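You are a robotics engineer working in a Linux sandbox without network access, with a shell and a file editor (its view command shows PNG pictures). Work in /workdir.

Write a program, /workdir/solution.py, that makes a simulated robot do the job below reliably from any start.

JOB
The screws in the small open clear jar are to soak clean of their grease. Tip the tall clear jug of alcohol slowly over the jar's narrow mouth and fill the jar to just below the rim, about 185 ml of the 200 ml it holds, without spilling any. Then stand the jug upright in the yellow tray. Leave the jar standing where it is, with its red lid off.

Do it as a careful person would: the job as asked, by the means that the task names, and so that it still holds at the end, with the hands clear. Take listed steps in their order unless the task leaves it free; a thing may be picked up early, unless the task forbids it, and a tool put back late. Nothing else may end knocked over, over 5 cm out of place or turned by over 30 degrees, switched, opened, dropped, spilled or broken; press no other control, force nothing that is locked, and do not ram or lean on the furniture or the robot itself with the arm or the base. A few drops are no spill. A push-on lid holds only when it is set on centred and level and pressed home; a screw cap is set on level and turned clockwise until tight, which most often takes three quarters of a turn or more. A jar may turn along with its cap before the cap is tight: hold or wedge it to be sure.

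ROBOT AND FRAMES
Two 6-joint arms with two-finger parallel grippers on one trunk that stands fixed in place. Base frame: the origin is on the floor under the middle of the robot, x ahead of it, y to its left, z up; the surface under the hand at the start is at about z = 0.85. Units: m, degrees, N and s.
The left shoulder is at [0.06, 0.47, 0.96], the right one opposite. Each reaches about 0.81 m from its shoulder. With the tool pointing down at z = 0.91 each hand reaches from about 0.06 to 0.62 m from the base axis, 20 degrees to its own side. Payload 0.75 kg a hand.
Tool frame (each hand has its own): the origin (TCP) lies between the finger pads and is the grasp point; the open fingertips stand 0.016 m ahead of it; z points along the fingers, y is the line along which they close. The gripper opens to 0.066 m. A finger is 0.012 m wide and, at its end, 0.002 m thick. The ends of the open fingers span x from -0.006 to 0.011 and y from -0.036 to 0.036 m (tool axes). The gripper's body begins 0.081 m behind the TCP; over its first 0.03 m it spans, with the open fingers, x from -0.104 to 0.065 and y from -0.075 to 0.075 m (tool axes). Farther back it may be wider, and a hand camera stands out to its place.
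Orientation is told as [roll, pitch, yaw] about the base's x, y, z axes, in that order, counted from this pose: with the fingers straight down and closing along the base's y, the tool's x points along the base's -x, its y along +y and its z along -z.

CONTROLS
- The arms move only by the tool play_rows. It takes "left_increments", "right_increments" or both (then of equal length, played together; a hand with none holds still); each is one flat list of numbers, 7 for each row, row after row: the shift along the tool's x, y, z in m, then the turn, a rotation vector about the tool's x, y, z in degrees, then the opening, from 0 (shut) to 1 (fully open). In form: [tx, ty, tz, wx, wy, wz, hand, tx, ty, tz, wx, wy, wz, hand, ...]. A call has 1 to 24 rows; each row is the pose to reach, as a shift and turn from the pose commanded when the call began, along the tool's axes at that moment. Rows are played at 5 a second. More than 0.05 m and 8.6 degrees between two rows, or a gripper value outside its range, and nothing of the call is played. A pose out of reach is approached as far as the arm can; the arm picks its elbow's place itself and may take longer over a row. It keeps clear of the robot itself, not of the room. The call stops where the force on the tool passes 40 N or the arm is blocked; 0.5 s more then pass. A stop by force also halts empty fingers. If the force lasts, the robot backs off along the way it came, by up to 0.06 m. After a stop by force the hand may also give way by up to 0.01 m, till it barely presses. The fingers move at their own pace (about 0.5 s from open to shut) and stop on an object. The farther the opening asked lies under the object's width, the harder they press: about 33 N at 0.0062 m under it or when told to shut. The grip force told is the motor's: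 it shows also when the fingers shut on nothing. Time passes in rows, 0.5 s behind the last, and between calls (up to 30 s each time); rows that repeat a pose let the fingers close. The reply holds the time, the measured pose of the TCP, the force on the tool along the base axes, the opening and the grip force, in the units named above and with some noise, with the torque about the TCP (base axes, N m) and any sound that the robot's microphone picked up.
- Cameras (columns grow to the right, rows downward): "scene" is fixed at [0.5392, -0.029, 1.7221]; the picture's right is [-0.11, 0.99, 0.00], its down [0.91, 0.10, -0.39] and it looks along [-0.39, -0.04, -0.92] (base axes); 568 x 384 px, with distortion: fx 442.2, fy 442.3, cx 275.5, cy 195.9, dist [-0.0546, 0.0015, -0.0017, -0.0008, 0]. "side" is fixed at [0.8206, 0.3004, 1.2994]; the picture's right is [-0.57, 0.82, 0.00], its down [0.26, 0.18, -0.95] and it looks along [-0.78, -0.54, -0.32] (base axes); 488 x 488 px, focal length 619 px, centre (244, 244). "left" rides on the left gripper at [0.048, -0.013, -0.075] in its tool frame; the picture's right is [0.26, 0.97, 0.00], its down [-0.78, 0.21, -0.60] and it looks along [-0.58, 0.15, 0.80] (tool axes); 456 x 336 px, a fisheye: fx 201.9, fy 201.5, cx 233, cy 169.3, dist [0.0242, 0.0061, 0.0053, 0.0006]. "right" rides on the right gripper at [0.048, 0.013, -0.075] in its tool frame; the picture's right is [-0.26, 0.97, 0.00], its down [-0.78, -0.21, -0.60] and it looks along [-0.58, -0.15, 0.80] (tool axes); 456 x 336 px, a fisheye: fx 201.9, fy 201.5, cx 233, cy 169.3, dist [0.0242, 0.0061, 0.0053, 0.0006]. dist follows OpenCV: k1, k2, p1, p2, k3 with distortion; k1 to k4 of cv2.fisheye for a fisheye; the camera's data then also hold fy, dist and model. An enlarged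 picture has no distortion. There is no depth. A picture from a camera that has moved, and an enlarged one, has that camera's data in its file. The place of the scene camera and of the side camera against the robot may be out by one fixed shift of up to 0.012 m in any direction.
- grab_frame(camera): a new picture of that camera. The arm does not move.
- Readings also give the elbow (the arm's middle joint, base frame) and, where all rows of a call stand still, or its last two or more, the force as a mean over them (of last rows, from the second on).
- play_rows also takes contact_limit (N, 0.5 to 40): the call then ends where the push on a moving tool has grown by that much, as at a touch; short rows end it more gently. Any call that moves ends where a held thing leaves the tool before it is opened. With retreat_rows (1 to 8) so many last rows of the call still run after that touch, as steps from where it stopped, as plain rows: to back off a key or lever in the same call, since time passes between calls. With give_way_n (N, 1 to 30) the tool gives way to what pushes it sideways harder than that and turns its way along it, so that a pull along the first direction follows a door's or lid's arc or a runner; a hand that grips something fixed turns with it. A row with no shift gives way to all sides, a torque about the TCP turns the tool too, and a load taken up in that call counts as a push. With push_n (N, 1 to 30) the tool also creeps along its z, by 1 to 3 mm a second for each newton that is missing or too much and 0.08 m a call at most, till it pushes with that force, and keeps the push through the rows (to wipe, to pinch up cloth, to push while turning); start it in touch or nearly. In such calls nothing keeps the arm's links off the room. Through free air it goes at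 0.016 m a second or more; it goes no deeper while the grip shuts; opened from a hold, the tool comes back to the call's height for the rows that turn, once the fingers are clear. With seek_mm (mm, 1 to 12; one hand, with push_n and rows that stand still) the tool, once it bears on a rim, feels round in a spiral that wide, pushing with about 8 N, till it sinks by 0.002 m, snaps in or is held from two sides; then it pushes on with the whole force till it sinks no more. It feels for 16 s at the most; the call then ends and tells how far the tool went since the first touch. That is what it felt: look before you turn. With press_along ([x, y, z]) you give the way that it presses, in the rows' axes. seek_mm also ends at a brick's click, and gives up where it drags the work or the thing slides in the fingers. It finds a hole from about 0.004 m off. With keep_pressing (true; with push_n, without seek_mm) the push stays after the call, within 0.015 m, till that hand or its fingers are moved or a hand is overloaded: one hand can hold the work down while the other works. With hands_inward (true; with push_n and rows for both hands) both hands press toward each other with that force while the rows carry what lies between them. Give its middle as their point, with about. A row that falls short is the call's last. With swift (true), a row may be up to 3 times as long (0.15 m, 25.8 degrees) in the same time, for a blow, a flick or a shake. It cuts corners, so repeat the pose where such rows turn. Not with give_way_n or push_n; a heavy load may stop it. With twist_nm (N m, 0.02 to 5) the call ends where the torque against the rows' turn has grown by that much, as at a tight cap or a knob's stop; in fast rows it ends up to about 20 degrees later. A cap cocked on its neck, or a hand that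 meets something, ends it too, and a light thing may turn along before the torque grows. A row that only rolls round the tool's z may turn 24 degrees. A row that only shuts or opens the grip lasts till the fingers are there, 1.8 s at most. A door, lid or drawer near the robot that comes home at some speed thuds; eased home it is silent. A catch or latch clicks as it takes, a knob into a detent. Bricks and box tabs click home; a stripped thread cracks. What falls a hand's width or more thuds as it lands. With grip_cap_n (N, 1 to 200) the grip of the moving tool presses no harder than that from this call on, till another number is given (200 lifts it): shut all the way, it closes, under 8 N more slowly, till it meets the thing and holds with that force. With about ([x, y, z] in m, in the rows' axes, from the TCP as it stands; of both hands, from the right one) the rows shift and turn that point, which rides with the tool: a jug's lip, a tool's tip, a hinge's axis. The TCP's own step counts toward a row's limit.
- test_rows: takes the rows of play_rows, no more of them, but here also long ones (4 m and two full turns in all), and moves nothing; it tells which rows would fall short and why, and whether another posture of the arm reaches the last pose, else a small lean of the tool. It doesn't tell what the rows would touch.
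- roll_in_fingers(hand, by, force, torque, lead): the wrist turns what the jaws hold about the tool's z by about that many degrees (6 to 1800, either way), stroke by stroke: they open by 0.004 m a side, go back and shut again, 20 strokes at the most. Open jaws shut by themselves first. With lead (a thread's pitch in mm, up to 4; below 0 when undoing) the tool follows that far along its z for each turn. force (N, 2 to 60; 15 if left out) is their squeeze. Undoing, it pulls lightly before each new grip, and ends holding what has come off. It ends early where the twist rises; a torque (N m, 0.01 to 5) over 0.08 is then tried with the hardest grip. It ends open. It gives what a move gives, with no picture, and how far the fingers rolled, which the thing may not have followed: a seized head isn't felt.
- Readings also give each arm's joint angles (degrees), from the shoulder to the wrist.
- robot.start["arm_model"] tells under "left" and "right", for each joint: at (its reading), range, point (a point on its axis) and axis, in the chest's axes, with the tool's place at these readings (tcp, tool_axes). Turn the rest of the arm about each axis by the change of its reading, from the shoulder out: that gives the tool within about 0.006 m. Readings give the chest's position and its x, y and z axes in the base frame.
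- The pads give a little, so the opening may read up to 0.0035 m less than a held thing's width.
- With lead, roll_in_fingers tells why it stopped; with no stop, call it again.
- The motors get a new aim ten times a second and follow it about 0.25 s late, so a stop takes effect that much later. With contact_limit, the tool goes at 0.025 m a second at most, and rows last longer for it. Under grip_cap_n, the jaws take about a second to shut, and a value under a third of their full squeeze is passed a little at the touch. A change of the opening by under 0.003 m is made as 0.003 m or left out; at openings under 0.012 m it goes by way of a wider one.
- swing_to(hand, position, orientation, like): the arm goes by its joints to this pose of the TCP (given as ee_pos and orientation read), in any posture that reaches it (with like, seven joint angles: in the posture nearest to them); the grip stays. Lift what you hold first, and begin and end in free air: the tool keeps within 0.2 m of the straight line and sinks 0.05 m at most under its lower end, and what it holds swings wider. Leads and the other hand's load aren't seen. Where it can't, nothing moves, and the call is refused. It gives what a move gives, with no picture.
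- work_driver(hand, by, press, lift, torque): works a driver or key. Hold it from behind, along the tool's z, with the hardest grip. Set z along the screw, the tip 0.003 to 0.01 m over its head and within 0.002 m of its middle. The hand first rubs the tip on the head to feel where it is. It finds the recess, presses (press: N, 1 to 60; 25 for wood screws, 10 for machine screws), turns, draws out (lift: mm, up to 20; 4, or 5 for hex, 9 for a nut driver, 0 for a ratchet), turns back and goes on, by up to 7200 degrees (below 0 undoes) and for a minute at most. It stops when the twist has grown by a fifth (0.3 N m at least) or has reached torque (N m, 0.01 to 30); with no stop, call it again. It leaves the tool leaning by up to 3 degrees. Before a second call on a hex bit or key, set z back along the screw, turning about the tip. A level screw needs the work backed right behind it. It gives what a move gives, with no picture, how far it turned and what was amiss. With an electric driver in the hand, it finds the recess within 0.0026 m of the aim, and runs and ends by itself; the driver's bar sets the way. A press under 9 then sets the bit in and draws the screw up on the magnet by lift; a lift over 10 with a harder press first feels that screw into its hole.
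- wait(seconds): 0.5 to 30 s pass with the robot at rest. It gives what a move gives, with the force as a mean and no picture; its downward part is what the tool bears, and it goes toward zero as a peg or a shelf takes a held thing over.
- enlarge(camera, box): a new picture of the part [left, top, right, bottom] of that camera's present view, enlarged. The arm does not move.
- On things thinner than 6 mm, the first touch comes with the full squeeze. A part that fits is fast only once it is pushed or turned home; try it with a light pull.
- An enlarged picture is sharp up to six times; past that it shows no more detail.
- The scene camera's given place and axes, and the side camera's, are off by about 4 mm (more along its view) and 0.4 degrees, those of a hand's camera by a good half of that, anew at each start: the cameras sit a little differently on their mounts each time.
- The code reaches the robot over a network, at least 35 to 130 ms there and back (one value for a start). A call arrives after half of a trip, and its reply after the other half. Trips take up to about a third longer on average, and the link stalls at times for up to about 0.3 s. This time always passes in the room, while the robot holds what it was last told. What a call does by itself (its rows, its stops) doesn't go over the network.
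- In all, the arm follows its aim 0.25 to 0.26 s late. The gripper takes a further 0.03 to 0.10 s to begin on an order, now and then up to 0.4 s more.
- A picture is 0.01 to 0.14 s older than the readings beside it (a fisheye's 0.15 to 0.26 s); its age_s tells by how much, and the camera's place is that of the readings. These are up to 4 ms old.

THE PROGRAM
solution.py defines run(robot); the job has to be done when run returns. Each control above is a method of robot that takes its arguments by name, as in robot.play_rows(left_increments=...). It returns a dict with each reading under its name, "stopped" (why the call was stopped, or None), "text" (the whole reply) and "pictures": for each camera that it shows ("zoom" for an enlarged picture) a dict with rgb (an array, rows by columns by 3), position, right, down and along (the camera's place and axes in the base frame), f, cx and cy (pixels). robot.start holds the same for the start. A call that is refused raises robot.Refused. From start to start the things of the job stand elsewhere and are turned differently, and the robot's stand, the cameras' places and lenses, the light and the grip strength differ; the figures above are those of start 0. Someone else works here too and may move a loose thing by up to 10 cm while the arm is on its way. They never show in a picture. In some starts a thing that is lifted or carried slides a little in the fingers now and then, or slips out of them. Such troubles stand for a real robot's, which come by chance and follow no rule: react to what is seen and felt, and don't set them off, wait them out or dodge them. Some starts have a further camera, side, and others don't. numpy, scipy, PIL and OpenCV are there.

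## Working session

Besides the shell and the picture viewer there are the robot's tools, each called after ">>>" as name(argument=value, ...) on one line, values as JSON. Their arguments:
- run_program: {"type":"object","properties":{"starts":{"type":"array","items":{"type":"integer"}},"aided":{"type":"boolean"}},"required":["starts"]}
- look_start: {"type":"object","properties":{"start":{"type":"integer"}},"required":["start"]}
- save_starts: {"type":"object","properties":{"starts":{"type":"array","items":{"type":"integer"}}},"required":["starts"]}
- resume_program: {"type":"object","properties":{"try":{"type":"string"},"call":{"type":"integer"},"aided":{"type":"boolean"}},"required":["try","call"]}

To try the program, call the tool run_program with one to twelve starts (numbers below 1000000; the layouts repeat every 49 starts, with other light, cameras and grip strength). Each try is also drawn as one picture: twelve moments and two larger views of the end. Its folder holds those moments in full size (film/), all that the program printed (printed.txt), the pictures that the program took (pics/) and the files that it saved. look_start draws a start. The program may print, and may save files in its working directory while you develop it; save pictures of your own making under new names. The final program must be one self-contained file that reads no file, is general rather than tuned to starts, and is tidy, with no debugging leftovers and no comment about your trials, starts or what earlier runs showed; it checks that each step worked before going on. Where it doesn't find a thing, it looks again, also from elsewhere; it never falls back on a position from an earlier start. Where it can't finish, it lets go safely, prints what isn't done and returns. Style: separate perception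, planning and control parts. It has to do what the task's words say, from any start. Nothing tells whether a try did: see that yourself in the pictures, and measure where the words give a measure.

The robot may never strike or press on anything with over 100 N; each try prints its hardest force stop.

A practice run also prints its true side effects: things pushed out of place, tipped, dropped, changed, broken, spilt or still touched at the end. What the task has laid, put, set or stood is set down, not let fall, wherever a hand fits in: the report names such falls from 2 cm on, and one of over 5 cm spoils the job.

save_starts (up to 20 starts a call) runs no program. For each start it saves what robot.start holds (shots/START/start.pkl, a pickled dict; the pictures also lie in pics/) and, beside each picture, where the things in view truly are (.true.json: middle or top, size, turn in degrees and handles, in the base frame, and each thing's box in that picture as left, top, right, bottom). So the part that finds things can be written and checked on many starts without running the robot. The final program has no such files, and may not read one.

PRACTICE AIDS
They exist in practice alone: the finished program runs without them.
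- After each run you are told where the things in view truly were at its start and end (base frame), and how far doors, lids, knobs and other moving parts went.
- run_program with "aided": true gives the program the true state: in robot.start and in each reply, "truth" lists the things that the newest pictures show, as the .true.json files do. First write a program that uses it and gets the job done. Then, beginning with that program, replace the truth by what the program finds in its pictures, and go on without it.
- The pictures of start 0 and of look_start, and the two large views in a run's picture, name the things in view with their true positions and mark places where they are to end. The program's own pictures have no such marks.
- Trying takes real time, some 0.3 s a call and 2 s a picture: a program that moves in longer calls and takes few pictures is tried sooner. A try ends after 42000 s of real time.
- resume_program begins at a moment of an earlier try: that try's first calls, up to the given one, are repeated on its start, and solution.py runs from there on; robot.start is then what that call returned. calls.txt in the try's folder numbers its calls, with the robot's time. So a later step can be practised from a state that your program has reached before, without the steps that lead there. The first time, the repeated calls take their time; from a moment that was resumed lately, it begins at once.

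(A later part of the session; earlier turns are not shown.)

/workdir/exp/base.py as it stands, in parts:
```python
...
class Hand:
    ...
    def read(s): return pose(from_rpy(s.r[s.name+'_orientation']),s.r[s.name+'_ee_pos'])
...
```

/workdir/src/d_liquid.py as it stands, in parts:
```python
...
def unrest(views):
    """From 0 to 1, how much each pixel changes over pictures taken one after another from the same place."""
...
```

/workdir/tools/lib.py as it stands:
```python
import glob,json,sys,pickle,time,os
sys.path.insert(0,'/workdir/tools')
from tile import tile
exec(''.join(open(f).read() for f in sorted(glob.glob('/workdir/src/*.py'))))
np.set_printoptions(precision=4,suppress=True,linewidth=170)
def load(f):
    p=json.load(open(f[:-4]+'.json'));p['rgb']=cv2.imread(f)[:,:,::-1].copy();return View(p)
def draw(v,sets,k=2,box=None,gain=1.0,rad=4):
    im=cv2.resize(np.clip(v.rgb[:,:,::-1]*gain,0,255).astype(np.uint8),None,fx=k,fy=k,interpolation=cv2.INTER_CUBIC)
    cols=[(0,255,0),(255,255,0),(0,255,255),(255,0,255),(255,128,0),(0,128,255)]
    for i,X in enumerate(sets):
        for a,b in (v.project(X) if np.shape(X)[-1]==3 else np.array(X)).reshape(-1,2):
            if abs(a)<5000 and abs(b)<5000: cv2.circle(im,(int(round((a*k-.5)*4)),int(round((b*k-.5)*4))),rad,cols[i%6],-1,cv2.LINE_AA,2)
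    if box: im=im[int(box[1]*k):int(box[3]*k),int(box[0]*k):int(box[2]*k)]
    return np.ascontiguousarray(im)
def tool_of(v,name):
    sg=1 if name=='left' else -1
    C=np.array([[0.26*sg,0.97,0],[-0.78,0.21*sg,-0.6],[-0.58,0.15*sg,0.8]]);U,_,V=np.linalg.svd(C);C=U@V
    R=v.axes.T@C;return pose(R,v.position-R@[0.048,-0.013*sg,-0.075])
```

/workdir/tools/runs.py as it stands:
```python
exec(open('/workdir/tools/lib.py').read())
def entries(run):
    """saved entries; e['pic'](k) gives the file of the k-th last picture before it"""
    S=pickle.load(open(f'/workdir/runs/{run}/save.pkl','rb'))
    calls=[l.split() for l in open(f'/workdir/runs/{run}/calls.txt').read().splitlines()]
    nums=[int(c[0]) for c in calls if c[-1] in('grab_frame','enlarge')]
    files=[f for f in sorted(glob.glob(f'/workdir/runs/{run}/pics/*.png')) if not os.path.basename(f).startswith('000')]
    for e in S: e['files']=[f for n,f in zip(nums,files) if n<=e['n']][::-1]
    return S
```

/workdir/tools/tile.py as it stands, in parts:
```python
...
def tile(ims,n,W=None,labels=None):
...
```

>>> run_program(starts=[936066,296284,56930,915109,594029,732059,214747,186526,243468,24262])

```text
start 936066: the program ran to its end; ended at 91 s after 80 calls; force stops 0; side effects: none; picture: runs/025_start936066/film.png
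truly, at the start (base frame, m): alcohol jug middle [0.454, -0.387, 0.91], turned -173.0 degrees; screw jar middle [0.447, -0.089, 0.891], turned 178.0 degrees; kitting tray floor top [0.325, -0.231, 0.853], turned -90.0 degrees; kitting tray middle [0.325, -0.231, 0.865], turned -90.0 degrees; lid middle [0.4, 0.25, 0.857], turned -90.0 degrees; hub bearing middle [0.61, 0.36, 0.875], slid to 0.0 (shut 0.0, open 0.006); cable lug middle [0.612, 0.555, 0.856], turned -78.0 degrees; wheel hub middle [0.61, 0.36, 0.861], turned -90.0 degrees
truly, at the end (base frame, m): alcohol jug middle [0.331, -0.225, 0.914], turned -142.0 degrees; screw jar middle [0.445, -0.092, 0.891], turned -180.0 degrees; kitting tray floor top [0.325, -0.231, 0.853], turned -90.0 degrees; kitting tray middle [0.325, -0.231, 0.865], turned -90.0 degrees; lid middle [0.4, 0.25, 0.857], turned -90.0 degrees
truly, parts that move: hub bearing slides from 0 (shut) to 6 (open) mm: 0 at the start, 0 to 0 on the way, 0 at the end; battery drawer slides from 0 (shut) to 320 (open) mm: 0 at the start, 0 to 0 on the way, 0 at the end; load stand ram slides from 0 (shut) to 60 (open) mm: -0 at the start, -0 to -0 on the way, -0 at the end; wheel drawer slides from 0 (shut) to 320 (open) mm: 0 at the start, 0 to 0 on the way, 0 at the end; load stand lever turns from 0 (shut) to 75 (open) degrees: -0 at the start, -0 to -0 on the way, -0 at the end; frame drawer slides from 0 (shut) to 320 (open) mm: 0 at the start, 0 to 0 on the way, 0 at the end; load stand zero button slides from 0 (shut) to 3 (open) mm: -0 at the start, -0 to -0 on the way, -0 at the end; arbor press ram slides from 0 (shut) to 60 (open) mm: -0 at the start, -0 to -0 on the way, -0 at the end
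Done: the jar holds about 184 ml and the jug stands in the tray.

start 296284: the program ran to its end; ended at 100 s after 78 calls; force stops 0; side effects: none; picture: runs/025_start296284/film.png
truly, at the start (base frame, m): alcohol jug middle [0.47, -0.149, 0.91], turned -18.0 degrees; screw jar middle [0.395, 0.078, 0.891], turned -104.0 degrees; kitting tray floor top [0.326, -0.101, 0.853], turned -92.0 degrees; kitting tray middle [0.326, -0.101, 0.865], turned -92.0 degrees; lid middle [0.4, 0.25, 0.857], turned -90.0 degrees; power bank middle [0.6, -0.27, 0.86], turned 10.0 degrees; test cube middle [0.6, 0.1, 0.865], turned -80.0 degrees; power bank middle [0.61, -0.12, 0.86], turned -10.0 degrees; battery drawer middle [0.44, -0.321, 0.743], slid to 0.0 (shut 0.0, open 0.32); test cube middle [0.63, 0.03, 0.865], turned -105.0 degrees
truly, at the end (base frame, m): alcohol jug middle [0.333, -0.101, 0.914], turned 2.0 degrees; screw jar middle [0.395, 0.078, 0.891], turned -104.0 degrees; kitting tray floor top [0.326, -0.101, 0.853], turned -92.0 degrees; lid middle [0.4, 0.25, 0.857], turned -90.0 degrees
truly, parts that move: battery drawer slides from 0 (shut) to 320 (open) mm: 0 at the start, 0 to 0 on the way, 0 at the end; load stand ram slides from 0 (shut) to 60 (open) mm: -0 at the start, -0 to -0 on the way, -0 at the end; load stand zero button slides from 0 (shut) to 3 (open) mm: -0 at the start, -0 to -0 on the way, -0 at the end; load stand lever turns from 0 (shut) to 75 (open) degrees: -0 at the start, -0 to -0 on the way, -0 at the end; wheel drawer slides from 0 (shut) to 320 (open) mm: 0 at the start, 0 to 0 on the way, 0 at the end; hub bearing slides from 0 (shut) to 6 (open) mm: 0 at the start, 0 to 0 on the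 way, 0 at the end; arbor press ram slides from 0 (shut) to 60 (open) mm: -0 at the start, -0 to -0 on the way, -0 at the end; frame drawer slides from 0 (shut) to 320 (open) mm: 0 at the start, 0 to 0 on the way, 0 at the end
Done: the jar holds about 185 ml and the jug stands in the tray.

start 56930: the program ran to its end; ended at 93 s after 83 calls; force stops 0; side effects: none; picture: runs/025_start56930/film.png
truly, at the start (base frame, m): alcohol jug middle [0.433, -0.167, 0.91], turned -97.0 degrees; screw jar middle [0.438, 0.048, 0.891], turned -176.0 degrees; kitting tray floor top [0.289, -0.075, 0.853], turned 93.0 degrees; kitting tray middle [0.289, -0.075, 0.865], turned 93.0 degrees; lid middle [0.35, 0.3, 0.857], turned -90.0 degrees; power bank middle [0.55, -0.22, 0.86], turned 10.0 degrees; test cube middle [0.55, 0.15, 0.865], turned -80.0 degrees; test cube middle [0.58, 0.08, 0.865], turned -105.0 degrees; power bank middle [0.56, -0.07, 0.86], turned -10.0 degrees; battery drawer middle [0.39, -0.271, 0.743], slid to 0.0 (shut 0.0, open 0.32)
truly, at the end (base frame, m): alcohol jug middle [0.29, -0.067, 0.914], turned -86.0 degrees; screw jar middle [0.438, 0.048, 0.891], turned -176.0 degrees; kitting tray floor top [0.289, -0.075, 0.853], turned 93.0 degrees; lid middle [0.35, 0.3, 0.857], turned -90.0 degrees; hub bearing middle [0.56, 0.41, 0.875], slid to 0.0 (shut 0.0, open 0.006); wheel hub middle [0.56, 0.41, 0.861], turned -90.0 degrees
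truly, parts that move: battery drawer slides from 0 (shut) to 320 (open) mm: 0 at the start, 0 to 0 on the way, 0 at the end; hub bearing slides from 0 (shut) to 6 (open) mm: 0 at the start, 0 to 0 on the way, 0 at the end; load stand ram slides from 0 (shut) to 60 (open) mm: -0 at the start, -0 to -0 on the way, -0 at the end; wheel drawer slides from 0 (shut) to 320 (open) mm: 0 at the start, 0 to 0 on the way, 0 at the end; load stand lever turns from 0 (shut) to 75 (open) degrees: -0 at the start, -0 to -0 on the way, -0 at the end; load stand zero button slides from 0 (shut) to 3 (open) mm: -0 at the start, -0 to -0 on the way, -0 at the end; arbor press ram slides from 0 (shut) to 60 (open) mm: -0 at the start, -0 to -0 on the way, -0 at the end; arbor press lever turns from 0 (shut) to 75 (open) degrees: -0 at the start, -0 to -0 on the way, -0 at the end
Done: the jar holds about 184 ml and the jug stands in the tray.

start 915109: the program ran to its end; ended at 183 s after 139 calls; force stops 0; side effects: none; picture: runs/025_start915109/film.png
truly, at the start (base frame, m): alcohol jug middle [0.343, -0.148, 0.91], turned -176.0 degrees; screw jar middle [0.417, 0.133, 0.891], turned 35.0 degrees; kitting tray floor top [0.278, 0.02, 0.853], turned 91.0 degrees; kitting tray middle [0.278, 0.02, 0.865], turned 91.0 degrees; lid middle [0.35, 0.25, 0.857], turned -90.0 degrees; test cube middle [0.55, 0.1, 0.865], turned -80.0 degrees; power bank middle [0.56, -0.12, 0.86], turned -10.0 degrees; test cube middle [0.58, 0.03, 0.865], turned -105.0 degrees; hub bearing middle [0.58, 0.275, 0.875], slid to 0.0 (shut 0.0, open 0.006); power bank middle [0.55, -0.27, 0.86], turned 10.0 degrees; wheel hub middle [0.58, 0.275, 0.861], turned -90.0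 degrees
truly, at the end (base frame, m): alcohol jug middle [0.278, 0.019, 0.914], turned -138.0 degrees; screw jar middle [0.417, 0.133, 0.891], turned 35.0 degrees; kitting tray floor top [0.278, 0.02, 0.853], turned 91.0 degrees; lid middle [0.35, 0.25, 0.857], turned -90.0 degrees; hub bearing middle [0.56, 0.36, 0.875], slid to 0.0 (shut 0.0, open 0.006); cable lug middle [0.562, 0.555, 0.856], turned -78.0 degrees; wheel hub middle [0.56, 0.36, 0.861], turned -90.0 degrees
truly, parts that move: hub bearing slides from 0 (shut) to 6 (open) mm: 0 at the start, 0 to 0 on the way, 0 at the end; battery drawer slides from 0 (shut) to 320 (open) mm: 0 at the start, 0 to 0 on the way, 0 at the end; wheel drawer slides from 0 (shut) to 320 (open) mm: 0 at the start, 0 to 0 on the way, 0 at the end; load stand zero button slides from 0 (shut) to 3 (open) mm: -0 at the start, -0 to -0 on the way, -0 at the end; frame drawer slides from 0 (shut) to 320 (open) mm: 0 at the start, 0 to 0 on the way, 0 at the end; arbor press ram slides from 0 (shut) to 60 (open) mm: -0 at the start, -0 to -0 on the way, -0 at the end; load stand ram slides from 0 (shut) to 60 (open) mm: -0 at the start, -0 to -0 on the way, -0 at the end; crimper lever turns from 0 (shut) to 75 (open) degrees: -0 at the start, -0 to -0 on the way, -0 at the end
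Pouring from another direction, because the cameras do not agree on where the lip is
Done: the jar holds about 183 ml and the jug stands in the tray.

start 594029: the program ran to its end; ended at 95 s after 83 calls; force stops 0; side effects: none; picture: runs/025_start594029/film.png
truly, at the start (base frame, m): alcohol jug middle [0.454, -0.27, 0.91], turned -97.0 degrees; screw jar middle [0.455, 0.001, 0.891], turned -141.0 degrees; kitting tray floor top [0.325, -0.133, 0.853], turned -90.0 degrees; kitting tray middle [0.325, -0.133, 0.865], turned -90.0 degrees; lid middle [0.4, 0.3, 0.857], turned -90.0 degrees; hub bearing middle [0.61, 0.41, 0.875], slid to 0.0 (shut 0.0, open 0.006); power bank middle [0.6, -0.22, 0.86], turned 10.0 degrees; wheel hub middle [0.61, 0.41, 0.861], turned -90.0 degrees; battery drawer middle [0.44, -0.271, 0.743], slid to 0.0 (shut 0.0, open 0.32)
truly, at the end (base frame, m): alcohol jug middle [0.322, -0.123, 0.914], turned -68.0 degrees; screw jar middle [0.455, 0.001, 0.891], turned -141.0 degrees; kitting tray floor top [0.325, -0.133, 0.853], turned -90.0 degrees; lid middle [0.4, 0.3, 0.857], turned -90.0 degrees
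truly, parts that move: hub bearing slides from 0 (shut) to 6 (open) mm: 0 at the start, 0 to 0 on the way, 0 at the end; battery drawer slides from 0 (shut) to 320 (open) mm: 0 at the start, 0 to 0 on the way, 0 at the end; wheel drawer slides from 0 (shut) to 320 (open) mm: 0 at the start, 0 to 0 on the way, 0 at the end; load stand ram slides from 0 (shut) to 60 (open) mm: -0 at the start, -0 to -0 on the way, -0 at the end; load stand lever turns from 0 (shut) to 75 (open) degrees: -0 at the start, -0 to -0 on the way, -0 at the end; load stand zero button slides from 0 (shut) to 3 (open) mm: -0 at the start, -0 to -0 on the way, -0 at the end; frame drawer slides from 0 (shut) to 320 (open) mm: 0 at the start, 0 to 0 on the way, 0 at the end; arbor press ram slides from 0 (shut) to 60 (open) mm: -0 at the start, -0 to -0 on the way, -0 at the end
Done: the jar holds about 180 ml and the jug stands in the tray.

start 732059: the program ran to its end; ended at 97 s after 86 calls; force stops 0; side effects: none; picture: runs/025_start732059/film.png
truly, at the start (base frame, m): alcohol jug middle [0.482, -0.269, 0.91], turned 98.0 degrees; screw jar middle [0.41, 0.051, 0.891], turned -12.0 degrees; kitting tray floor top [0.325, -0.144, 0.853], turned -90.0 degrees; kitting tray middle [0.325, -0.144, 0.865], turned -90.0 degrees; lid middle [0.4, 0.25, 0.857], turned -90.0 degrees; hub bearing middle [0.61, 0.36, 0.875], slid to 0.0 (shut 0.0, open 0.006); cable lug middle [0.612, 0.555, 0.856], turned -78.0 degrees; wheel hub middle [0.61, 0.36, 0.861], turned -90.0 degrees; cable lug middle [0.6, 0.63, 0.856], turned -90.0 degrees; hub bearing middle [0.63, 0.275, 0.875], slid to 0.0 (shut 0.0, open 0.006); wheel hub middle [0.63, 0.275, 0.861], turned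 -90.0 degrees; power bank middle [0.6, -0.27, 0.86], turned 10.0 degrees; battery drawer middle [0.44, -0.321, 0.743], slid to 0.0 (shut 0.0, open 0.32); power bank middle [0.61, -0.12, 0.86], turned -10.0 degrees
truly, at the end (base frame, m): alcohol jug middle [0.325, -0.134, 0.914], turned 131.0 degrees; screw jar middle [0.41, 0.051, 0.891], turned -12.0 degrees; kitting tray floor top [0.325, -0.144, 0.853], turned -90.0 degrees; lid middle [0.4, 0.25, 0.857], turned -90.0 degrees; kitting tray middle [0.325, -0.144, 0.865], turned -90.0 degrees
truly, parts that move: hub bearing slides from 0 (shut) to 6 (open) mm: 0 at the start, 0 to 0 on the way, 0 at the end; battery drawer slides from 0 (shut) to 320 (open) mm: 0 at the start, 0 to 0 on the way, 0 at the end; load stand ram slides from 0 (shut) to 60 (open) mm: -0 at the start, -0 to -0 on the way, -0 at the end; load stand lever turns from 0 (shut) to 75 (open) degrees: -0 at the start, -0 to -0 on the way, -0 at the end; wheel drawer slides from 0 (shut) to 320 (open) mm: 0 at the start, 0 to 0 on the way, 0 at the end; load stand zero button slides from 0 (shut) to 3 (open) mm: -0 at the start, -0 to -0 on the way, -0 at the end; frame drawer slides from 0 (shut) to 320 (open) mm: 0 at the start, 0 to 0 on the way, 0 at the end; arbor press ram slides from 0 (shut) to 60 (open) mm: -0 at the start, -0 to -0 on the way, -0 at the end
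Done: the jar holds about 188 ml and the jug stands in the tray.

start 214747: the program ran to its end; ended at 96 s after 82 calls; force stops 0; side effects: none; picture: runs/025_start214747/film.png
truly, at the start (base frame, m): alcohol jug middle [0.427, -0.183, 0.91], turned -38.0 degrees; screw jar middle [0.446, 0.027, 0.891], turned -135.0 degrees; kitting tray floor top [0.275, -0.11, 0.853], turned -90.0 degrees; kitting tray middle [0.275, -0.11, 0.865], turned -90.0 degrees; lid middle [0.35, 0.3, 0.857], turned -90.0 degrees; test cube middle [0.55, 0.15, 0.865], turned -80.0 degrees; test cube middle [0.58, 0.08, 0.865], turned -105.0 degrees; power bank middle [0.55, -0.22, 0.86], turned 10.0 degrees; power bank middle [0.56, -0.07, 0.86], turned -10.0 degrees; battery drawer middle [0.39, -0.271, 0.743], slid to 0.0 (shut 0.0, open 0.32)
truly, at the end (base frame, m): alcohol jug middle [0.27, -0.102, 0.914], turned -17.0 degrees; screw jar middle [0.446, 0.027, 0.891], turned -135.0 degrees; kitting tray floor top [0.275, -0.11, 0.853], turned -90.0 degrees; lid middle [0.35, 0.3, 0.857], turned -90.0 degrees; hub bearing middle [0.56, 0.41, 0.875], slid to 0.0 (shut 0.0, open 0.006); wheel hub middle [0.56, 0.41, 0.861], turned -90.0 degrees
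truly, parts that move: battery drawer slides from 0 (shut) to 320 (open) mm: 0 at the start, 0 to 0 on the way, 0 at the end; hub bearing slides from 0 (shut) to 6 (open) mm: 0 at the start, 0 to 0 on the way, 0 at the end; load stand ram slides from 0 (shut) to 60 (open) mm: -0 at the start, -0 to -0 on the way, -0 at the end; wheel drawer slides from 0 (shut) to 320 (open) mm: 0 at the start, 0 to 0 on the way, 0 at the end; load stand lever turns from 0 (shut) to 75 (open) degrees: -0 at the start, -0 to -0 on the way, -0 at the end; load stand zero button slides from 0 (shut) to 3 (open) mm: -0 at the start, -0 to -0 on the way, -0 at the end; arbor press ram slides from 0 (shut) to 60 (open) mm: -0 at the start, -0 to -0 on the way, -0 at the end; arbor press lever turns from 0 (shut) to 75 (open) degrees: -0 at the start, -0 to -0 on the way, -0 at the end
Done: the jar holds about 185 ml and the jug stands in the tray.

start 186526: the program ran to its end; ended at 107 s after 91 calls; force stops 0; side effects: none; picture: runs/025_start186526/film.png
truly, at the start (base frame, m): alcohol jug middle [0.453, -0.081, 0.91], turned -106.0 degrees; screw jar middle [0.463, 0.062, 0.891], turned -128.0 degrees; kitting tray floor top [0.292, -0.056, 0.853], turned -91.0 degrees; lid middle [0.35, 0.15, 0.857], turned -90.0 degrees; kitting tray middle [0.292, -0.056, 0.865], turned -91.0 degrees; power bank middle [0.56, -0.22, 0.86], turned -10.0 degrees; test cube middle [0.58, -0.07, 0.865], turned -105.0 degrees; test cube middle [0.55, 0.0, 0.865], turned -80.0 degrees; power bank middle [0.55, -0.37, 0.86], turned 10.0 degrees; hub bearing middle [0.58, 0.175, 0.875], slid to 0.0 (shut 0.0, open 0.006); hub bearing middle [0.56, 0.26, 0.875],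 slid to 0.0 (shut 0.0, open 0.006); wheel hub middle [0.58, 0.175, 0.861], turned -90.0 degrees; wheel hub middle [0.56, 0.26, 0.861], turned -90.0 degrees
truly, at the end (base frame, m): alcohol jug middle [0.296, -0.053, 0.914], turned -79.0 degrees; screw jar middle [0.463, 0.062, 0.891], turned -128.0 degrees; kitting tray floor top [0.292, -0.056, 0.853], turned -91.0 degrees; battery drawer middle [0.39, -0.421, 0.743], slid to 0.0 (shut 0.0, open 0.32); power bank middle [0.55, -0.37, 0.86], turned 10.0 degrees; cable lug middle [0.55, 0.53, 0.856], turned -90.0 degrees; cable lug middle [0.562, 0.455, 0.856], turned -78.0 degrees
truly, parts that move: hub bearing slides from 0 (shut) to 6 (open) mm: 0 at the start, 0 to 0 on the way, 0 at the end; battery drawer slides from 0 (shut) to 320 (open) mm: 0 at the start, 0 to 0 on the way, 0 at the end; load stand zero button slides from 0 (shut) to 3 (open) mm: -0 at the start, -0 to -0 on the way, -0 at the end; arbor press ram slides from 0 (shut) to 60 (open) mm: -0 at the start, -0 to -0 on the way, -0 at the end; load stand ram slides from 0 (shut) to 60 (open) mm: -0 at the start, -0 to -0 on the way, -0 at the end; arbor press lever turns from 0 (shut) to 75 (open) degrees: -0 at the start, -0 to -0 on the way, -0 at the end; crimper ram slides from 0 (shut) to 47 (open) mm: -0 at the start, -0 to -0 on the way, -0 at the end; crimper lever turns from 0 (shut) to 75 (open) degrees: -0 at the start, -0 to -0 on the way, -0 at the end
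Done: the jar holds about 182 ml and the jug stands in the tray.

start 243468: the program ran to its end; ended at 338 s after 255 calls; force stops 0; side effects: none; picture: runs/025_start243468/film.png
truly, at the start (base frame, m): alcohol jug middle [0.45, -0.071, 0.91], turned 16.0 degrees; screw jar middle [0.437, 0.196, 0.891], turned -87.0 degrees; kitting tray floor top [0.278, -0.053, 0.853], turned -86.0 degrees; lid middle [0.35, 0.2, 0.857], turned -90.0 degrees; kitting tray middle [0.278, -0.053, 0.865], turned -86.0 degrees; hub bearing middle [0.58, 0.225, 0.875], slid to 0.0 (shut 0.0, open 0.006); hub bearing middle [0.56, 0.31, 0.875], slid to 0.0 (shut 0.0, open 0.006); test cube middle [0.55, 0.05, 0.865], turned -80.0 degrees; wheel hub middle [0.58, 0.225, 0.861], turned -90.0 degrees; wheel hub middle [0.56, 0.31, 0.861], turned -90.0 degrees; power bank middle [0.56, -0.17, 0.86], turned -10.0 degrees; test cube middle [0.58, -0.02, 0.865], turned -105.0 degrees; power bank middle [0.55, -0.32, 0.86], turned 10.0 degrees
truly, at the end (base frame, m): alcohol jug middle [0.268, -0.034, 0.914], turned 17.0 degrees; screw jar middle [0.437, 0.196, 0.891], turned -87.0 degrees; kitting tray floor top [0.278, -0.053, 0.853], turned -86.0 degrees; lid middle [0.35, 0.2, 0.857], turned -90.0 degrees; battery drawer middle [0.39, -0.371, 0.743], slid to 0.0 (shut 0.0, open 0.32)
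truly, parts that move: hub bearing slides from 0 (shut) to 6 (open) mm: 0 at the start, 0 to 0 on the way, 0 at the end; battery drawer slides from 0 (shut) to 320 (open) mm: 0 at the start, 0 to 0 on the way, 0 at the end; load stand zero button slides from 0 (shut) to 3 (open) mm: -0 at the start, -0 to -0 on the way, -0 at the end; arbor press ram slides from 0 (shut) to 60 (open) mm: -0 at the start, -0 to -0 on the way, -0 at the end; load stand ram slides from 0 (shut) to 60 (open) mm: -0 at the start, -0 to -0 on the way, -0 at the end; arbor press lever turns from 0 (shut) to 75 (open) degrees: -0 at the start, -0 to -0 on the way, -0 at the end; crimper ram slides from 0 (shut) to 47 (open) mm: -0 at the start, -0 to -0 on the way, -0 at the end; crimper lever turns from 0 (shut) to 75 (open) degrees: -0 at the start, -0 to -0 on the way, -0 at the end
A step failed, because the jug has slid too far in the fingers
A step failed, because the jug has slid too far in the fingers
A step failed, because the jug has slid too far in the fingers
Done: the jar holds about 184 ml and the jug stands in the tray.

start 24262: the program ran to its end; ended at 158 s after 119 calls; force stops 0; side effects: none; picture: runs/025_start24262/film.png
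truly, at the start (base frame, m): alcohol jug middle [0.495, 0.007, 0.91], turned -77.0 degrees; screw jar middle [0.549, 0.185, 0.891], turned 133.0 degrees; kitting tray floor top [0.342, 0.069, 0.853], turned -98.0 degrees; lid middle [0.35, 0.25, 0.857], turned -90.0 degrees; kitting tray middle [0.342, 0.069, 0.865], turned -98.0 degrees; test cube middle [0.55, 0.1, 0.865], turned -80.0 degrees; hub bearing middle [0.58, 0.275, 0.875], slid to 0.0 (shut 0.0, open 0.006); hub bearing middle [0.56, 0.36, 0.875], slid to 0.0 (shut 0.0, open 0.006); wheel hub middle [0.58, 0.275, 0.861], turned -90.0 degrees; power bank middle [0.55, -0.27, 0.86], turned 10.0 degrees; wheel hub middle [0.56, 0.36, 0.861], turned -90.0 degrees
truly, at the end (base frame, m): alcohol jug middle [0.344, 0.067, 0.914], turned -34.0 degrees; screw jar middle [0.548, 0.185, 0.891], turned 133.0 degrees; kitting tray floor top [0.342, 0.069, 0.853], turned -98.0 degrees; lid middle [0.35, 0.25, 0.857], turned -90.0 degrees; hub bearing middle [0.56, 0.36, 0.875], slid to 0.0 (shut 0.0, open 0.006); cable lug middle [0.562, 0.555, 0.856], turned -78.0 degrees; wheel hub middle [0.56, 0.36, 0.861], turned -90.0 degrees
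truly, parts that move: hub bearing slides from 0 (shut) to 6 (open) mm: 0 at the start, 0 to 0 on the way, 0 at the end; arbor press ram slides from 0 (shut) to 60 (open) mm: -0 at the start, -0 to -0 on the way, -0 at the end; crimper ram slides from 0 (shut) to 47 (open) mm: -0 at the start, -0 to -0 on the way, -0 at the end; crimper lever turns from 0 (shut) to 75 (open) degrees: -0 at the start, -0 to -0 on the way, -0 at the end; arbor press lever turns from 0 (shut) to 75 (open) degrees: -0 at the start, -0 to -0 on the way, -0 at the end; load stand zero button slides from 0 (shut) to 3 (open) mm: -0 at the start, -0 to -0 on the way, -0 at the end; load stand ram slides from 0 (shut) to 60 (open) mm: -0 at the start, -0 to -0 on the way, -0 at the end; battery drawer slides from 0 (shut) to 320 (open) mm: 0 at the start, 0 to 0 on the way, 0 at the end
Done: the jar holds about 184 ml and the jug stands in the tray.
```

View /workdir/runs/025_start243468/film.png

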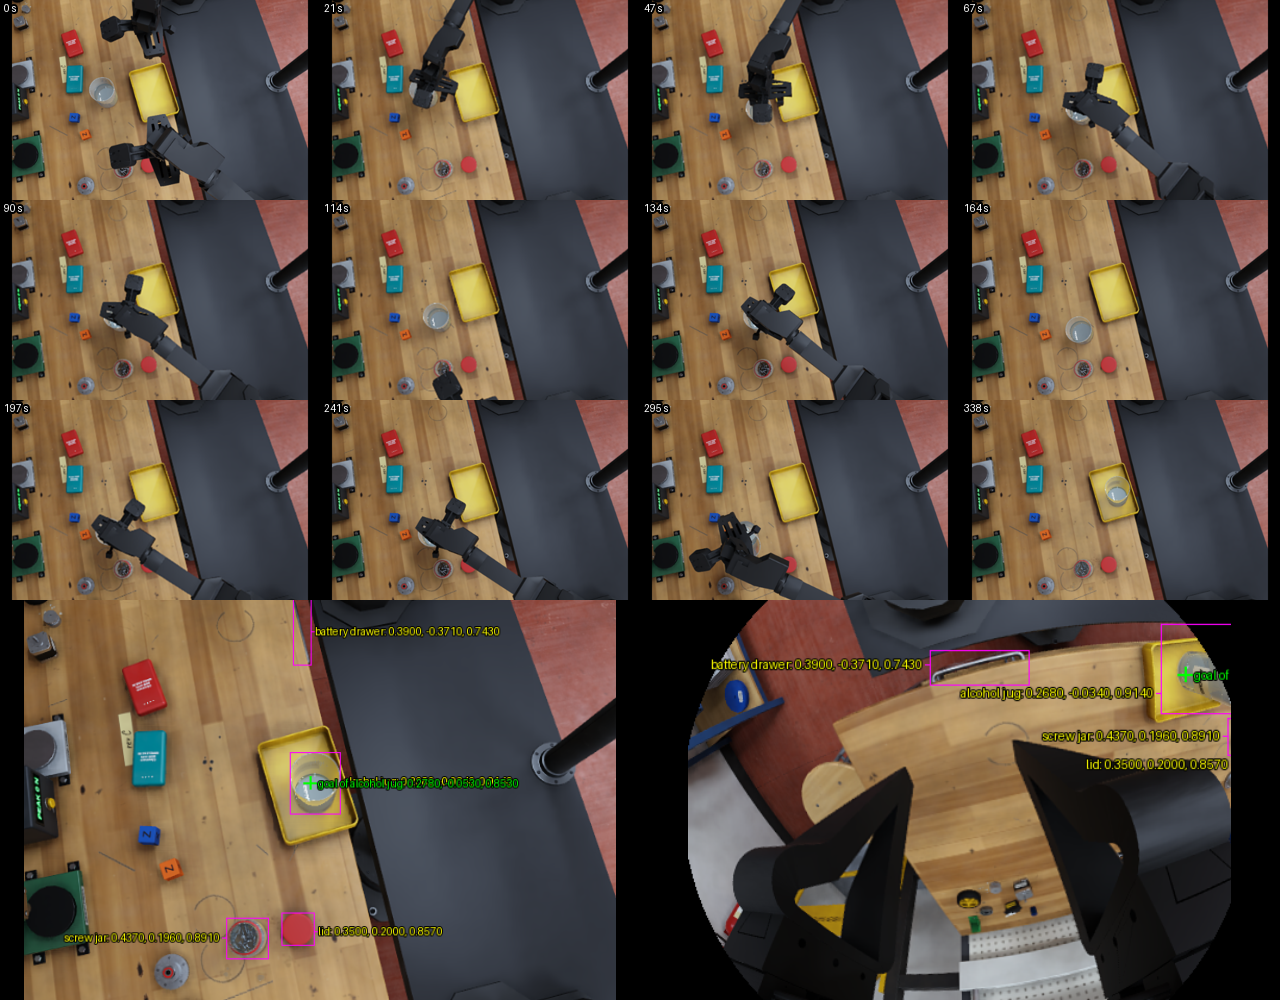

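```bash
cd /workdir; head -30 my/wet2.py; echo ------; head -30 my/wet4.py; echo -----; ls runs/025_start594029 runs/025_start594029/film; ls runs/025_start594029/pics | grep png | tr '\n' ' '; cat tools/tile.py
```

```text
exec(open('/workdir/tools/runs.py').read())
import re
ims=[];labs=[]
for run in sys.argv[3:]:
    S=[e for e in entries(run) if e['kind']=='wet']
    if len(S)<4: continue
    log=open(f'runs/{run}/log.txt').read()
    jar=S[0]['jar'];y=re.findall(r'take_places yaw (\S+)',log)
    if not y: continue
    yaw=float(y[-1])
    s=np.arange(-0.15,0.15,0.0005);n=len(s)
    g=mesh(s,s,[0.0]);P=jar*[1,1,0]+0.85*UP+g[:,1:2]*heading(yaw)-g[:,0:1]*heading(yaw+90)
    def get(es):
        out=np.zeros((n,n))
        for e in es:
            v=load(e['files'][0]);uv=v.project(P).reshape(n,n,2)
            out=np.where(v.inside(uv,2),np.log(sample(cv2.GaussianBlur(v.rgb,(0,0),1.0),uv)+10).mean(-1),out)
        return out
    A,B=get(S[:2]),get(S[-2:])
    d=B-A;d-=np.median(d[A>0]);d[(A==0)|(B==0)]=0
    st=re.findall(r'style (.*)',log)
    ims.append(cv2.cvtColor(np.clip(128+d*900,0,255).astype(np.uint8),cv2.COLOR_GRAY2BGR));labs.append(run+' '+(st[0] if st else ''))
cv2.imwrite('my/a.png',tile(ims,int(sys.argv[1]),int(sys.argv[2]),labs))
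------
src=open('/workdir/my/wet3.py').read().split("if __name__")[0]
exec(src)
for run in sys.argv[1:]:
    try: r=wetmap(run)
    except Exception as e: print(run,'err',repr(e)[:50]);continue
    if r is None: continue
    w,ok,g,E,log=r
    area=w.sum()*0.25;left=(w&(g[...,0]<0)).sum()/max(w.sum(),1)
    txt=''
    L=log.splitlines()
    for i,l in enumerate(L):
        if 'plan_portion' in l:
            m=[x for x in L[:i] if ' measure ' in x][-1]
            a=re.search(r'-> (\[.*?\]) gap (\S+)',m)
            b=re.search(r'brim (\S+).*peak (\S+) rows (\d+)',l)
            f=[x for x in L[i:] if ' follow ' in x][0];e=re.search(r'err \[(.*?)\]',f)
            lv=[x for x in L[i:] if 'jar_content' in x]
            txt+=' | %s g%s b%s p%s ez%s ml%s'%(a[1],a[2],b[1] if b else '',b[2] if b else '',e[1].split()[-1] if e else '',re.search(r'seen (\d+)',lv[0])[1] if lv else '')
    print('%-12s %4.0f L%.2f'%(run.replace('start',''),area,left),txt)
-----
runs/025_start594029:
calls.txt
film
film.png
pics
printed.txt
solution.py

runs/025_start594029/film:
00_0s.png
01_10s.png
02_20s.png
03_23s.png
04_34s.png
05_46s.png
06_59s.png
07_71s.png
08_75s.png
09_80s.png
10_94s.png
11_95s.png
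000_left.png 000_right.png 000_scene.png 000_side.png 003_scene.png 004_zoom.png 005_zoom.png 008_right.png 010_right.png 013_right.png 016_right.png 019_right.png 021_right.png 023_right.png 024_right.png 025_scene.png 026_zoom.png 029_right.png 032_right.png 036_left.png 037_zoom.png 038_zoom.png 040_right.png 041_right.png 042_zoom.png 043_zoom.png 046_right.png 047_zoom.png 048_zoom.png 050_right.png 051_zoom.png 052_zoom.png 055_zoom.png 056_zoom.png 057_zoom.png 058_zoom.png 059_right.png 060_zoom.png 061_zoom.png 064_zoom.png 065_zoom.png 066_zoom.png 067_zoom.png 068_right.png 071_right.png 075_scene.png 077_right.png 078_scene.png 080_right.png 095_scene.png 096_zoom.png 097_zoom.png import cv2,sys,numpy as np,os
def tile(ims,n,W=None,labels=None):
    if W is None: W=max(i.shape[1] for i in ims)
    ims=[cv2.resize(i,(W,int(round(i.shape[0]*W/i.shape[1]))),interpolation=cv2.INTER_CUBIC if W>i.shape[1] else cv2.INTER_AREA) for i in ims]
    if labels:
        for i,l in zip(ims,labels): cv2.putText(i,str(l),(4,16),0,0.5,(0,255,0),1,cv2.LINE_AA)
    rows=[]
    for r in range(0,len(ims),n):
        g=ims[r:r+n];H=max(i.shape[0] for i in g)
        M=np.zeros((H,n*W,3),np.uint8)
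        for k,i in enumerate(g): M[:i.shape[0],k*W:(k+1)*W]=i
        rows.append(M)
    return np.vstack(rows)
if __name__=='__main__':
    out,n,W=sys.argv[1],int(sys.argv[2]),int(sys.argv[3])
    fs=sys.argv[4:]
    cv2.imwrite(out,tile([cv2.imread(f) for f in fs],n,W,[os.path.basename(f)[:-4] for f in fs]))
```

```bash
cd /workdir; cat > my/v1.py <<'E'
exec(open('tools/lib.py').read())
import re
ims=[];labs=[]
for d in sorted(glob.glob('runs/025_start*')):
    Z=sorted(glob.glob(d+'/pics/*_zoom.png'));N=[int(os.path.basename(f)[:3]) for f in Z]
    J=[json.load(open(f[:-4]+'.json')) for f in Z]
    quads=[i for i in range(len(Z)-3) if N[i+3]-N[i]==3 and all(abs(J[i+k]['f']-J[i]['f'])<1e-6 and np.allclose(J[i+k]['position'],J[i]['position'],atol=1e-3) for k in range(4))]
    i=quads[-1];V=[load(f) for f in Z[i:i+4]]
    a=np.mean([v.rgb for v in V],0)[:,:,::-1];a=np.clip(a*140/a.mean(),0,255).astype(np.uint8)
    u=cv2.cvtColor((unrest(V)*255).astype(np.uint8),cv2.COLOR_GRAY2BGR)
    b=a.copy();b[...,1]=np.maximum(b[...,1],cv2.GaussianBlur(u[...,0],(0,0),1.0))
    ims+=[a,b];labs+=[d[14:],f'{len(quads)} portions'];print(d,N[i],a.shape,len(quads))
cv2.imwrite('my/a.png',tile(ims,4,380,labs))
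E
python my/v1.py
```

```text
runs/025_start186526 74 (456, 456, 3) 2
runs/025_start214747 55 (456, 456, 3) 1
runs/025_start24262 99 (456, 456, 3) 1
runs/025_start243468 252 (456, 456, 3) 2
runs/025_start296284 53 (456, 456, 3) 1
runs/025_start56930 65 (456, 456, 3) 2
runs/025_start594029 64 (456, 456, 3) 2
runs/025_start732059 60 (456, 456, 3) 1
runs/025_start915109 132 (456, 456, 3) 2
runs/025_start936066 51 (456, 456, 3) 1
```

View /workdir/my/a.png

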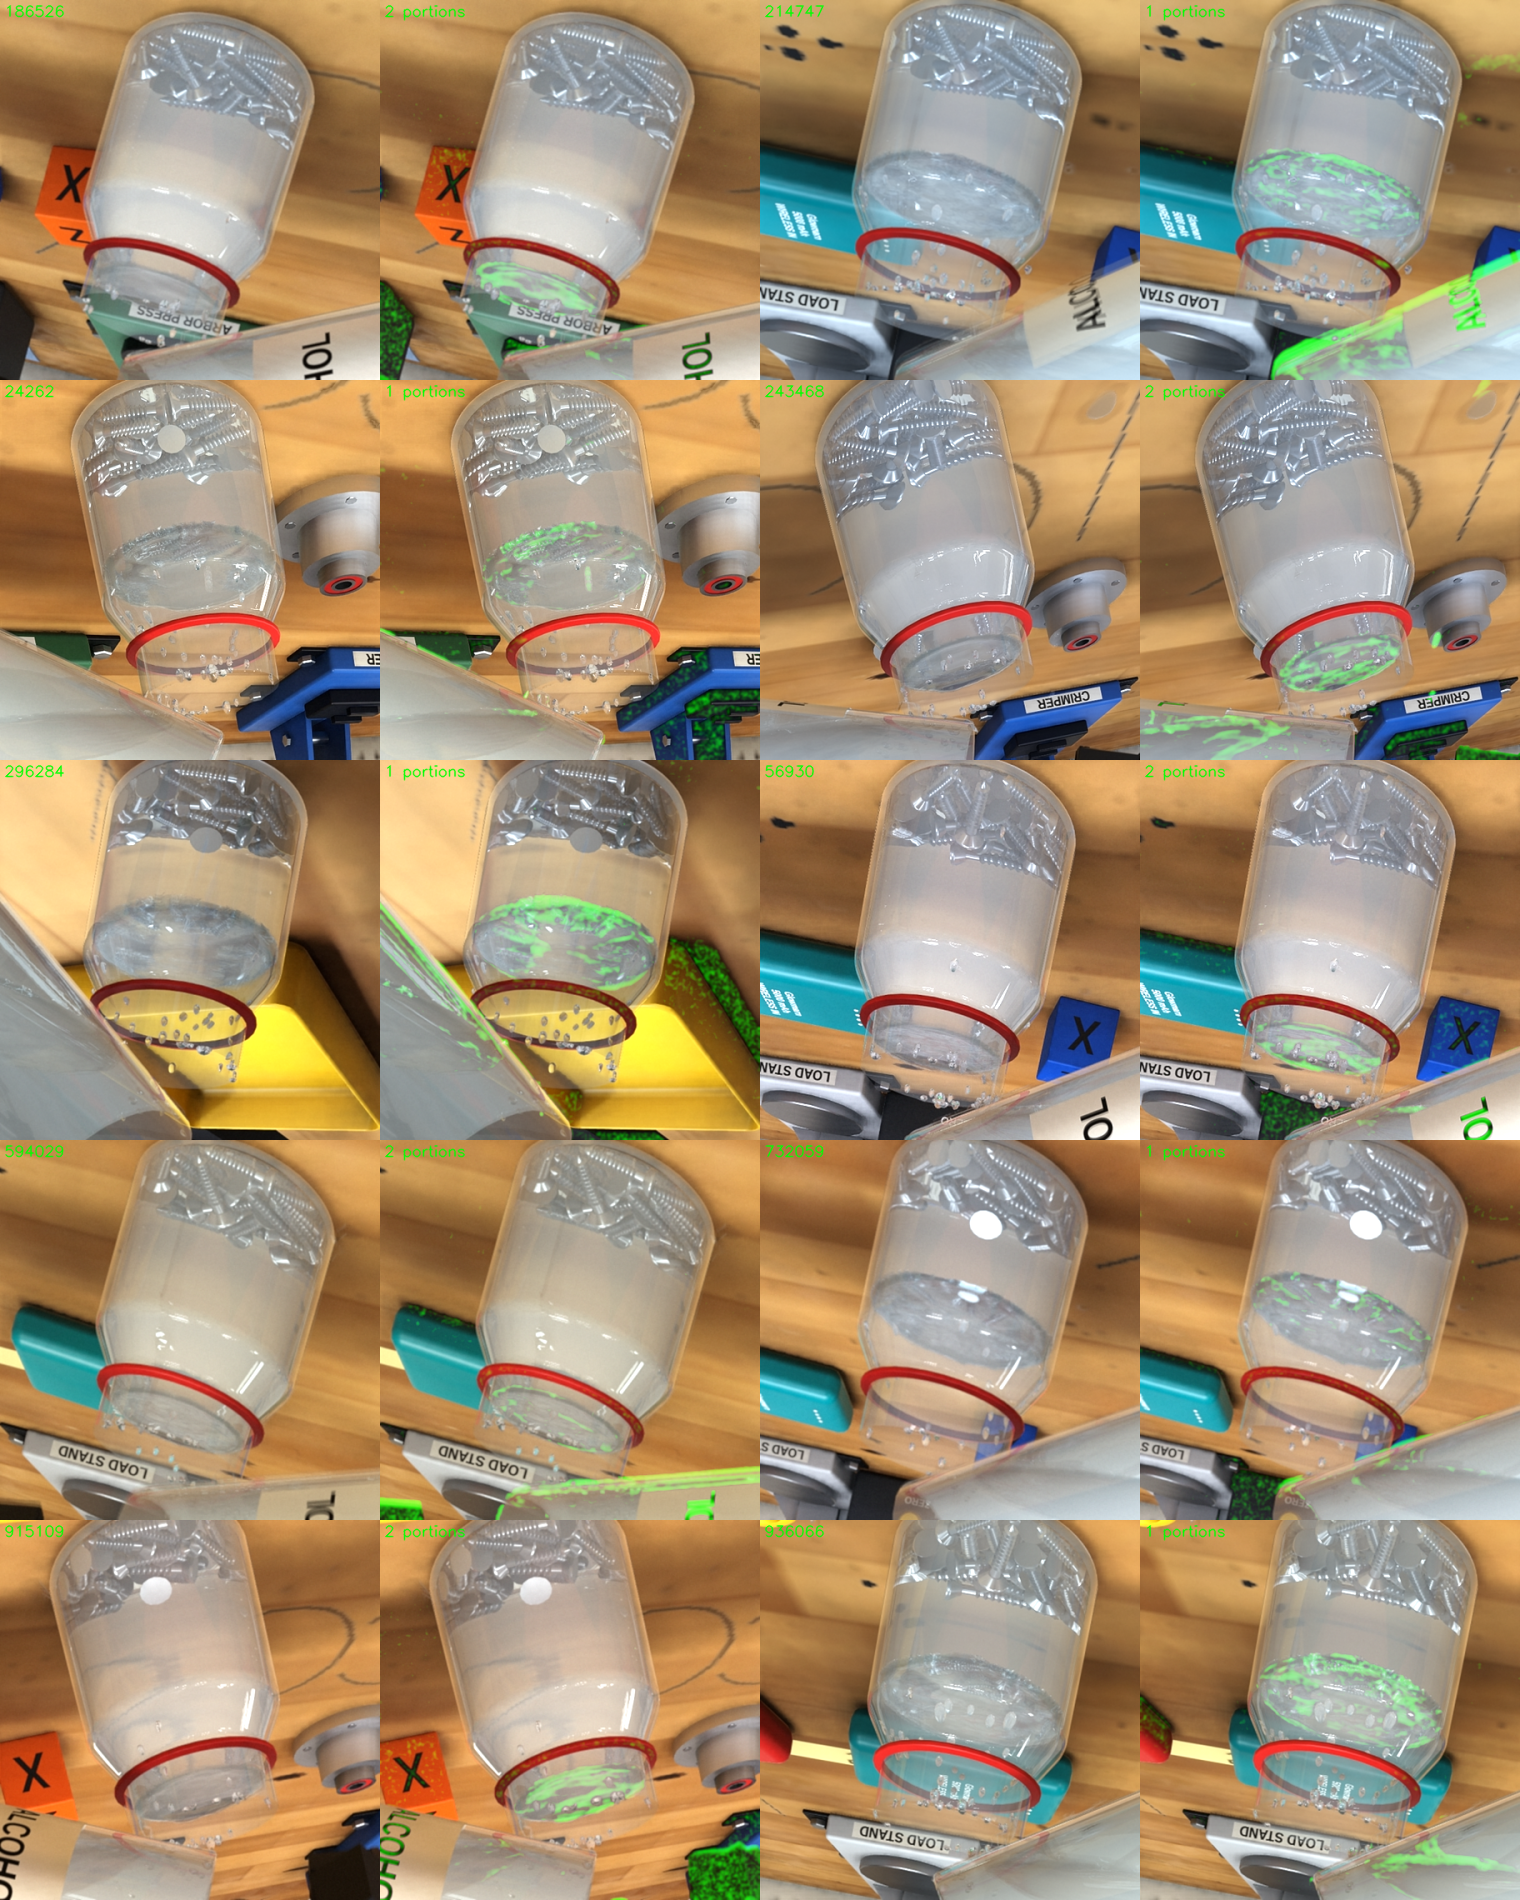

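```bash
cd /workdir; for s in 214747 24262 296284 732059 936066; do echo == $s; ls runs/025_start$s/pics | grep png | tail -26 | tr '\n' ' '; echo; done; sed -n 50,82p runs/025_start214747/calls.txt | cut -c1-150
```

```text
== 214747
046_right.png 047_zoom.png 048_zoom.png 050_right.png 051_zoom.png 052_zoom.png 055_zoom.png 056_zoom.png 057_zoom.png 058_zoom.png 059_right.png 060_zoom.png 061_zoom.png 063_zoom.png 065_zoom.png 066_zoom.png 067_zoom.png 068_right.png 070_right.png 074_scene.png 076_right.png 077_scene.png 079_right.png 093_scene.png 094_zoom.png 095_zoom.png 
== 24262
091_zoom.png 092_zoom.png 094_left.png 095_zoom.png 096_zoom.png 099_zoom.png 100_zoom.png 101_zoom.png 102_zoom.png 103_left.png 104_zoom.png 105_zoom.png 107_zoom.png 108_zoom.png 109_zoom.png 111_zoom.png 112_left.png 114_left.png 118_scene.png 120_left.png 123_left.png 124_scene.png 126_left.png 139_scene.png 140_zoom.png 141_zoom.png 
== 296284
044_right.png 045_zoom.png 046_zoom.png 048_right.png 049_zoom.png 050_zoom.png 053_zoom.png 054_zoom.png 055_zoom.png 056_zoom.png 057_right.png 058_zoom.png 059_zoom.png 061_zoom.png 063_zoom.png 064_zoom.png 065_zoom.png 066_right.png 068_right.png 072_scene.png 074_right.png 075_scene.png 077_right.png 089_scene.png 090_zoom.png 091_zoom.png 
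== 732059
051_right.png 052_zoom.png 053_zoom.png 055_right.png 056_zoom.png 057_zoom.png 060_zoom.png 061_zoom.png 062_zoom.png 063_zoom.png 064_right.png 065_zoom.png 066_zoom.png 068_zoom.png 069_zoom.png 071_zoom.png 072_zoom.png 073_right.png 076_right.png 080_scene.png 082_right.png 083_scene.png 085_right.png 099_scene.png 100_zoom.png 101_zoom.png 
== 936066
042_right.png 043_zoom.png 044_zoom.png 046_right.png 047_zoom.png 048_zoom.png 051_zoom.png 052_zoom.png 053_zoom.png 054_zoom.png 055_right.png 056_zoom.png 057_zoom.png 059_zoom.png 060_zoom.png 062_zoom.png 063_zoom.png 064_right.png 066_right.png 070_scene.png 073_right.png 074_scene.png 076_right.png 090_scene.png 091_zoom.png 092_zoom.png 
50 55.6 s enlarge
51 55.8 s grab_frame
52 56.5 s enlarge
53 56.8 s enlarge
54 60.1 s play_rows
55 60.1 s enlarge
56 60.3 s enlarge
57 60.4 s enlarge
58 60.6 s enlarge
59 60.8 s grab_frame
60 65.0 s play_rows
61 65.1 s grab_frame
62 68.9 s play_rows
63 72.1 s play_rows
64 72.2 s grab_frame
65 76.2 s play_rows
66 76.2 s grab_frame
67 76.3 s grab_frame
68 78.2 s play_rows
69 78.3 s grab_frame
70 79.5 s play_rows
71 80.6 s play_rows
72 81.8 s play_rows
73 83.0 s play_rows
74 84.2 s play_rows
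75 86.0 s play_rows
76 87.3 s play_rows
77 89.5 s play_rows
78 91.1 s play_rows
79 95.5 s play_rows
80 95.5 s grab_frame
81 95.6 s enlarge
82 96.2 s enlarge
```

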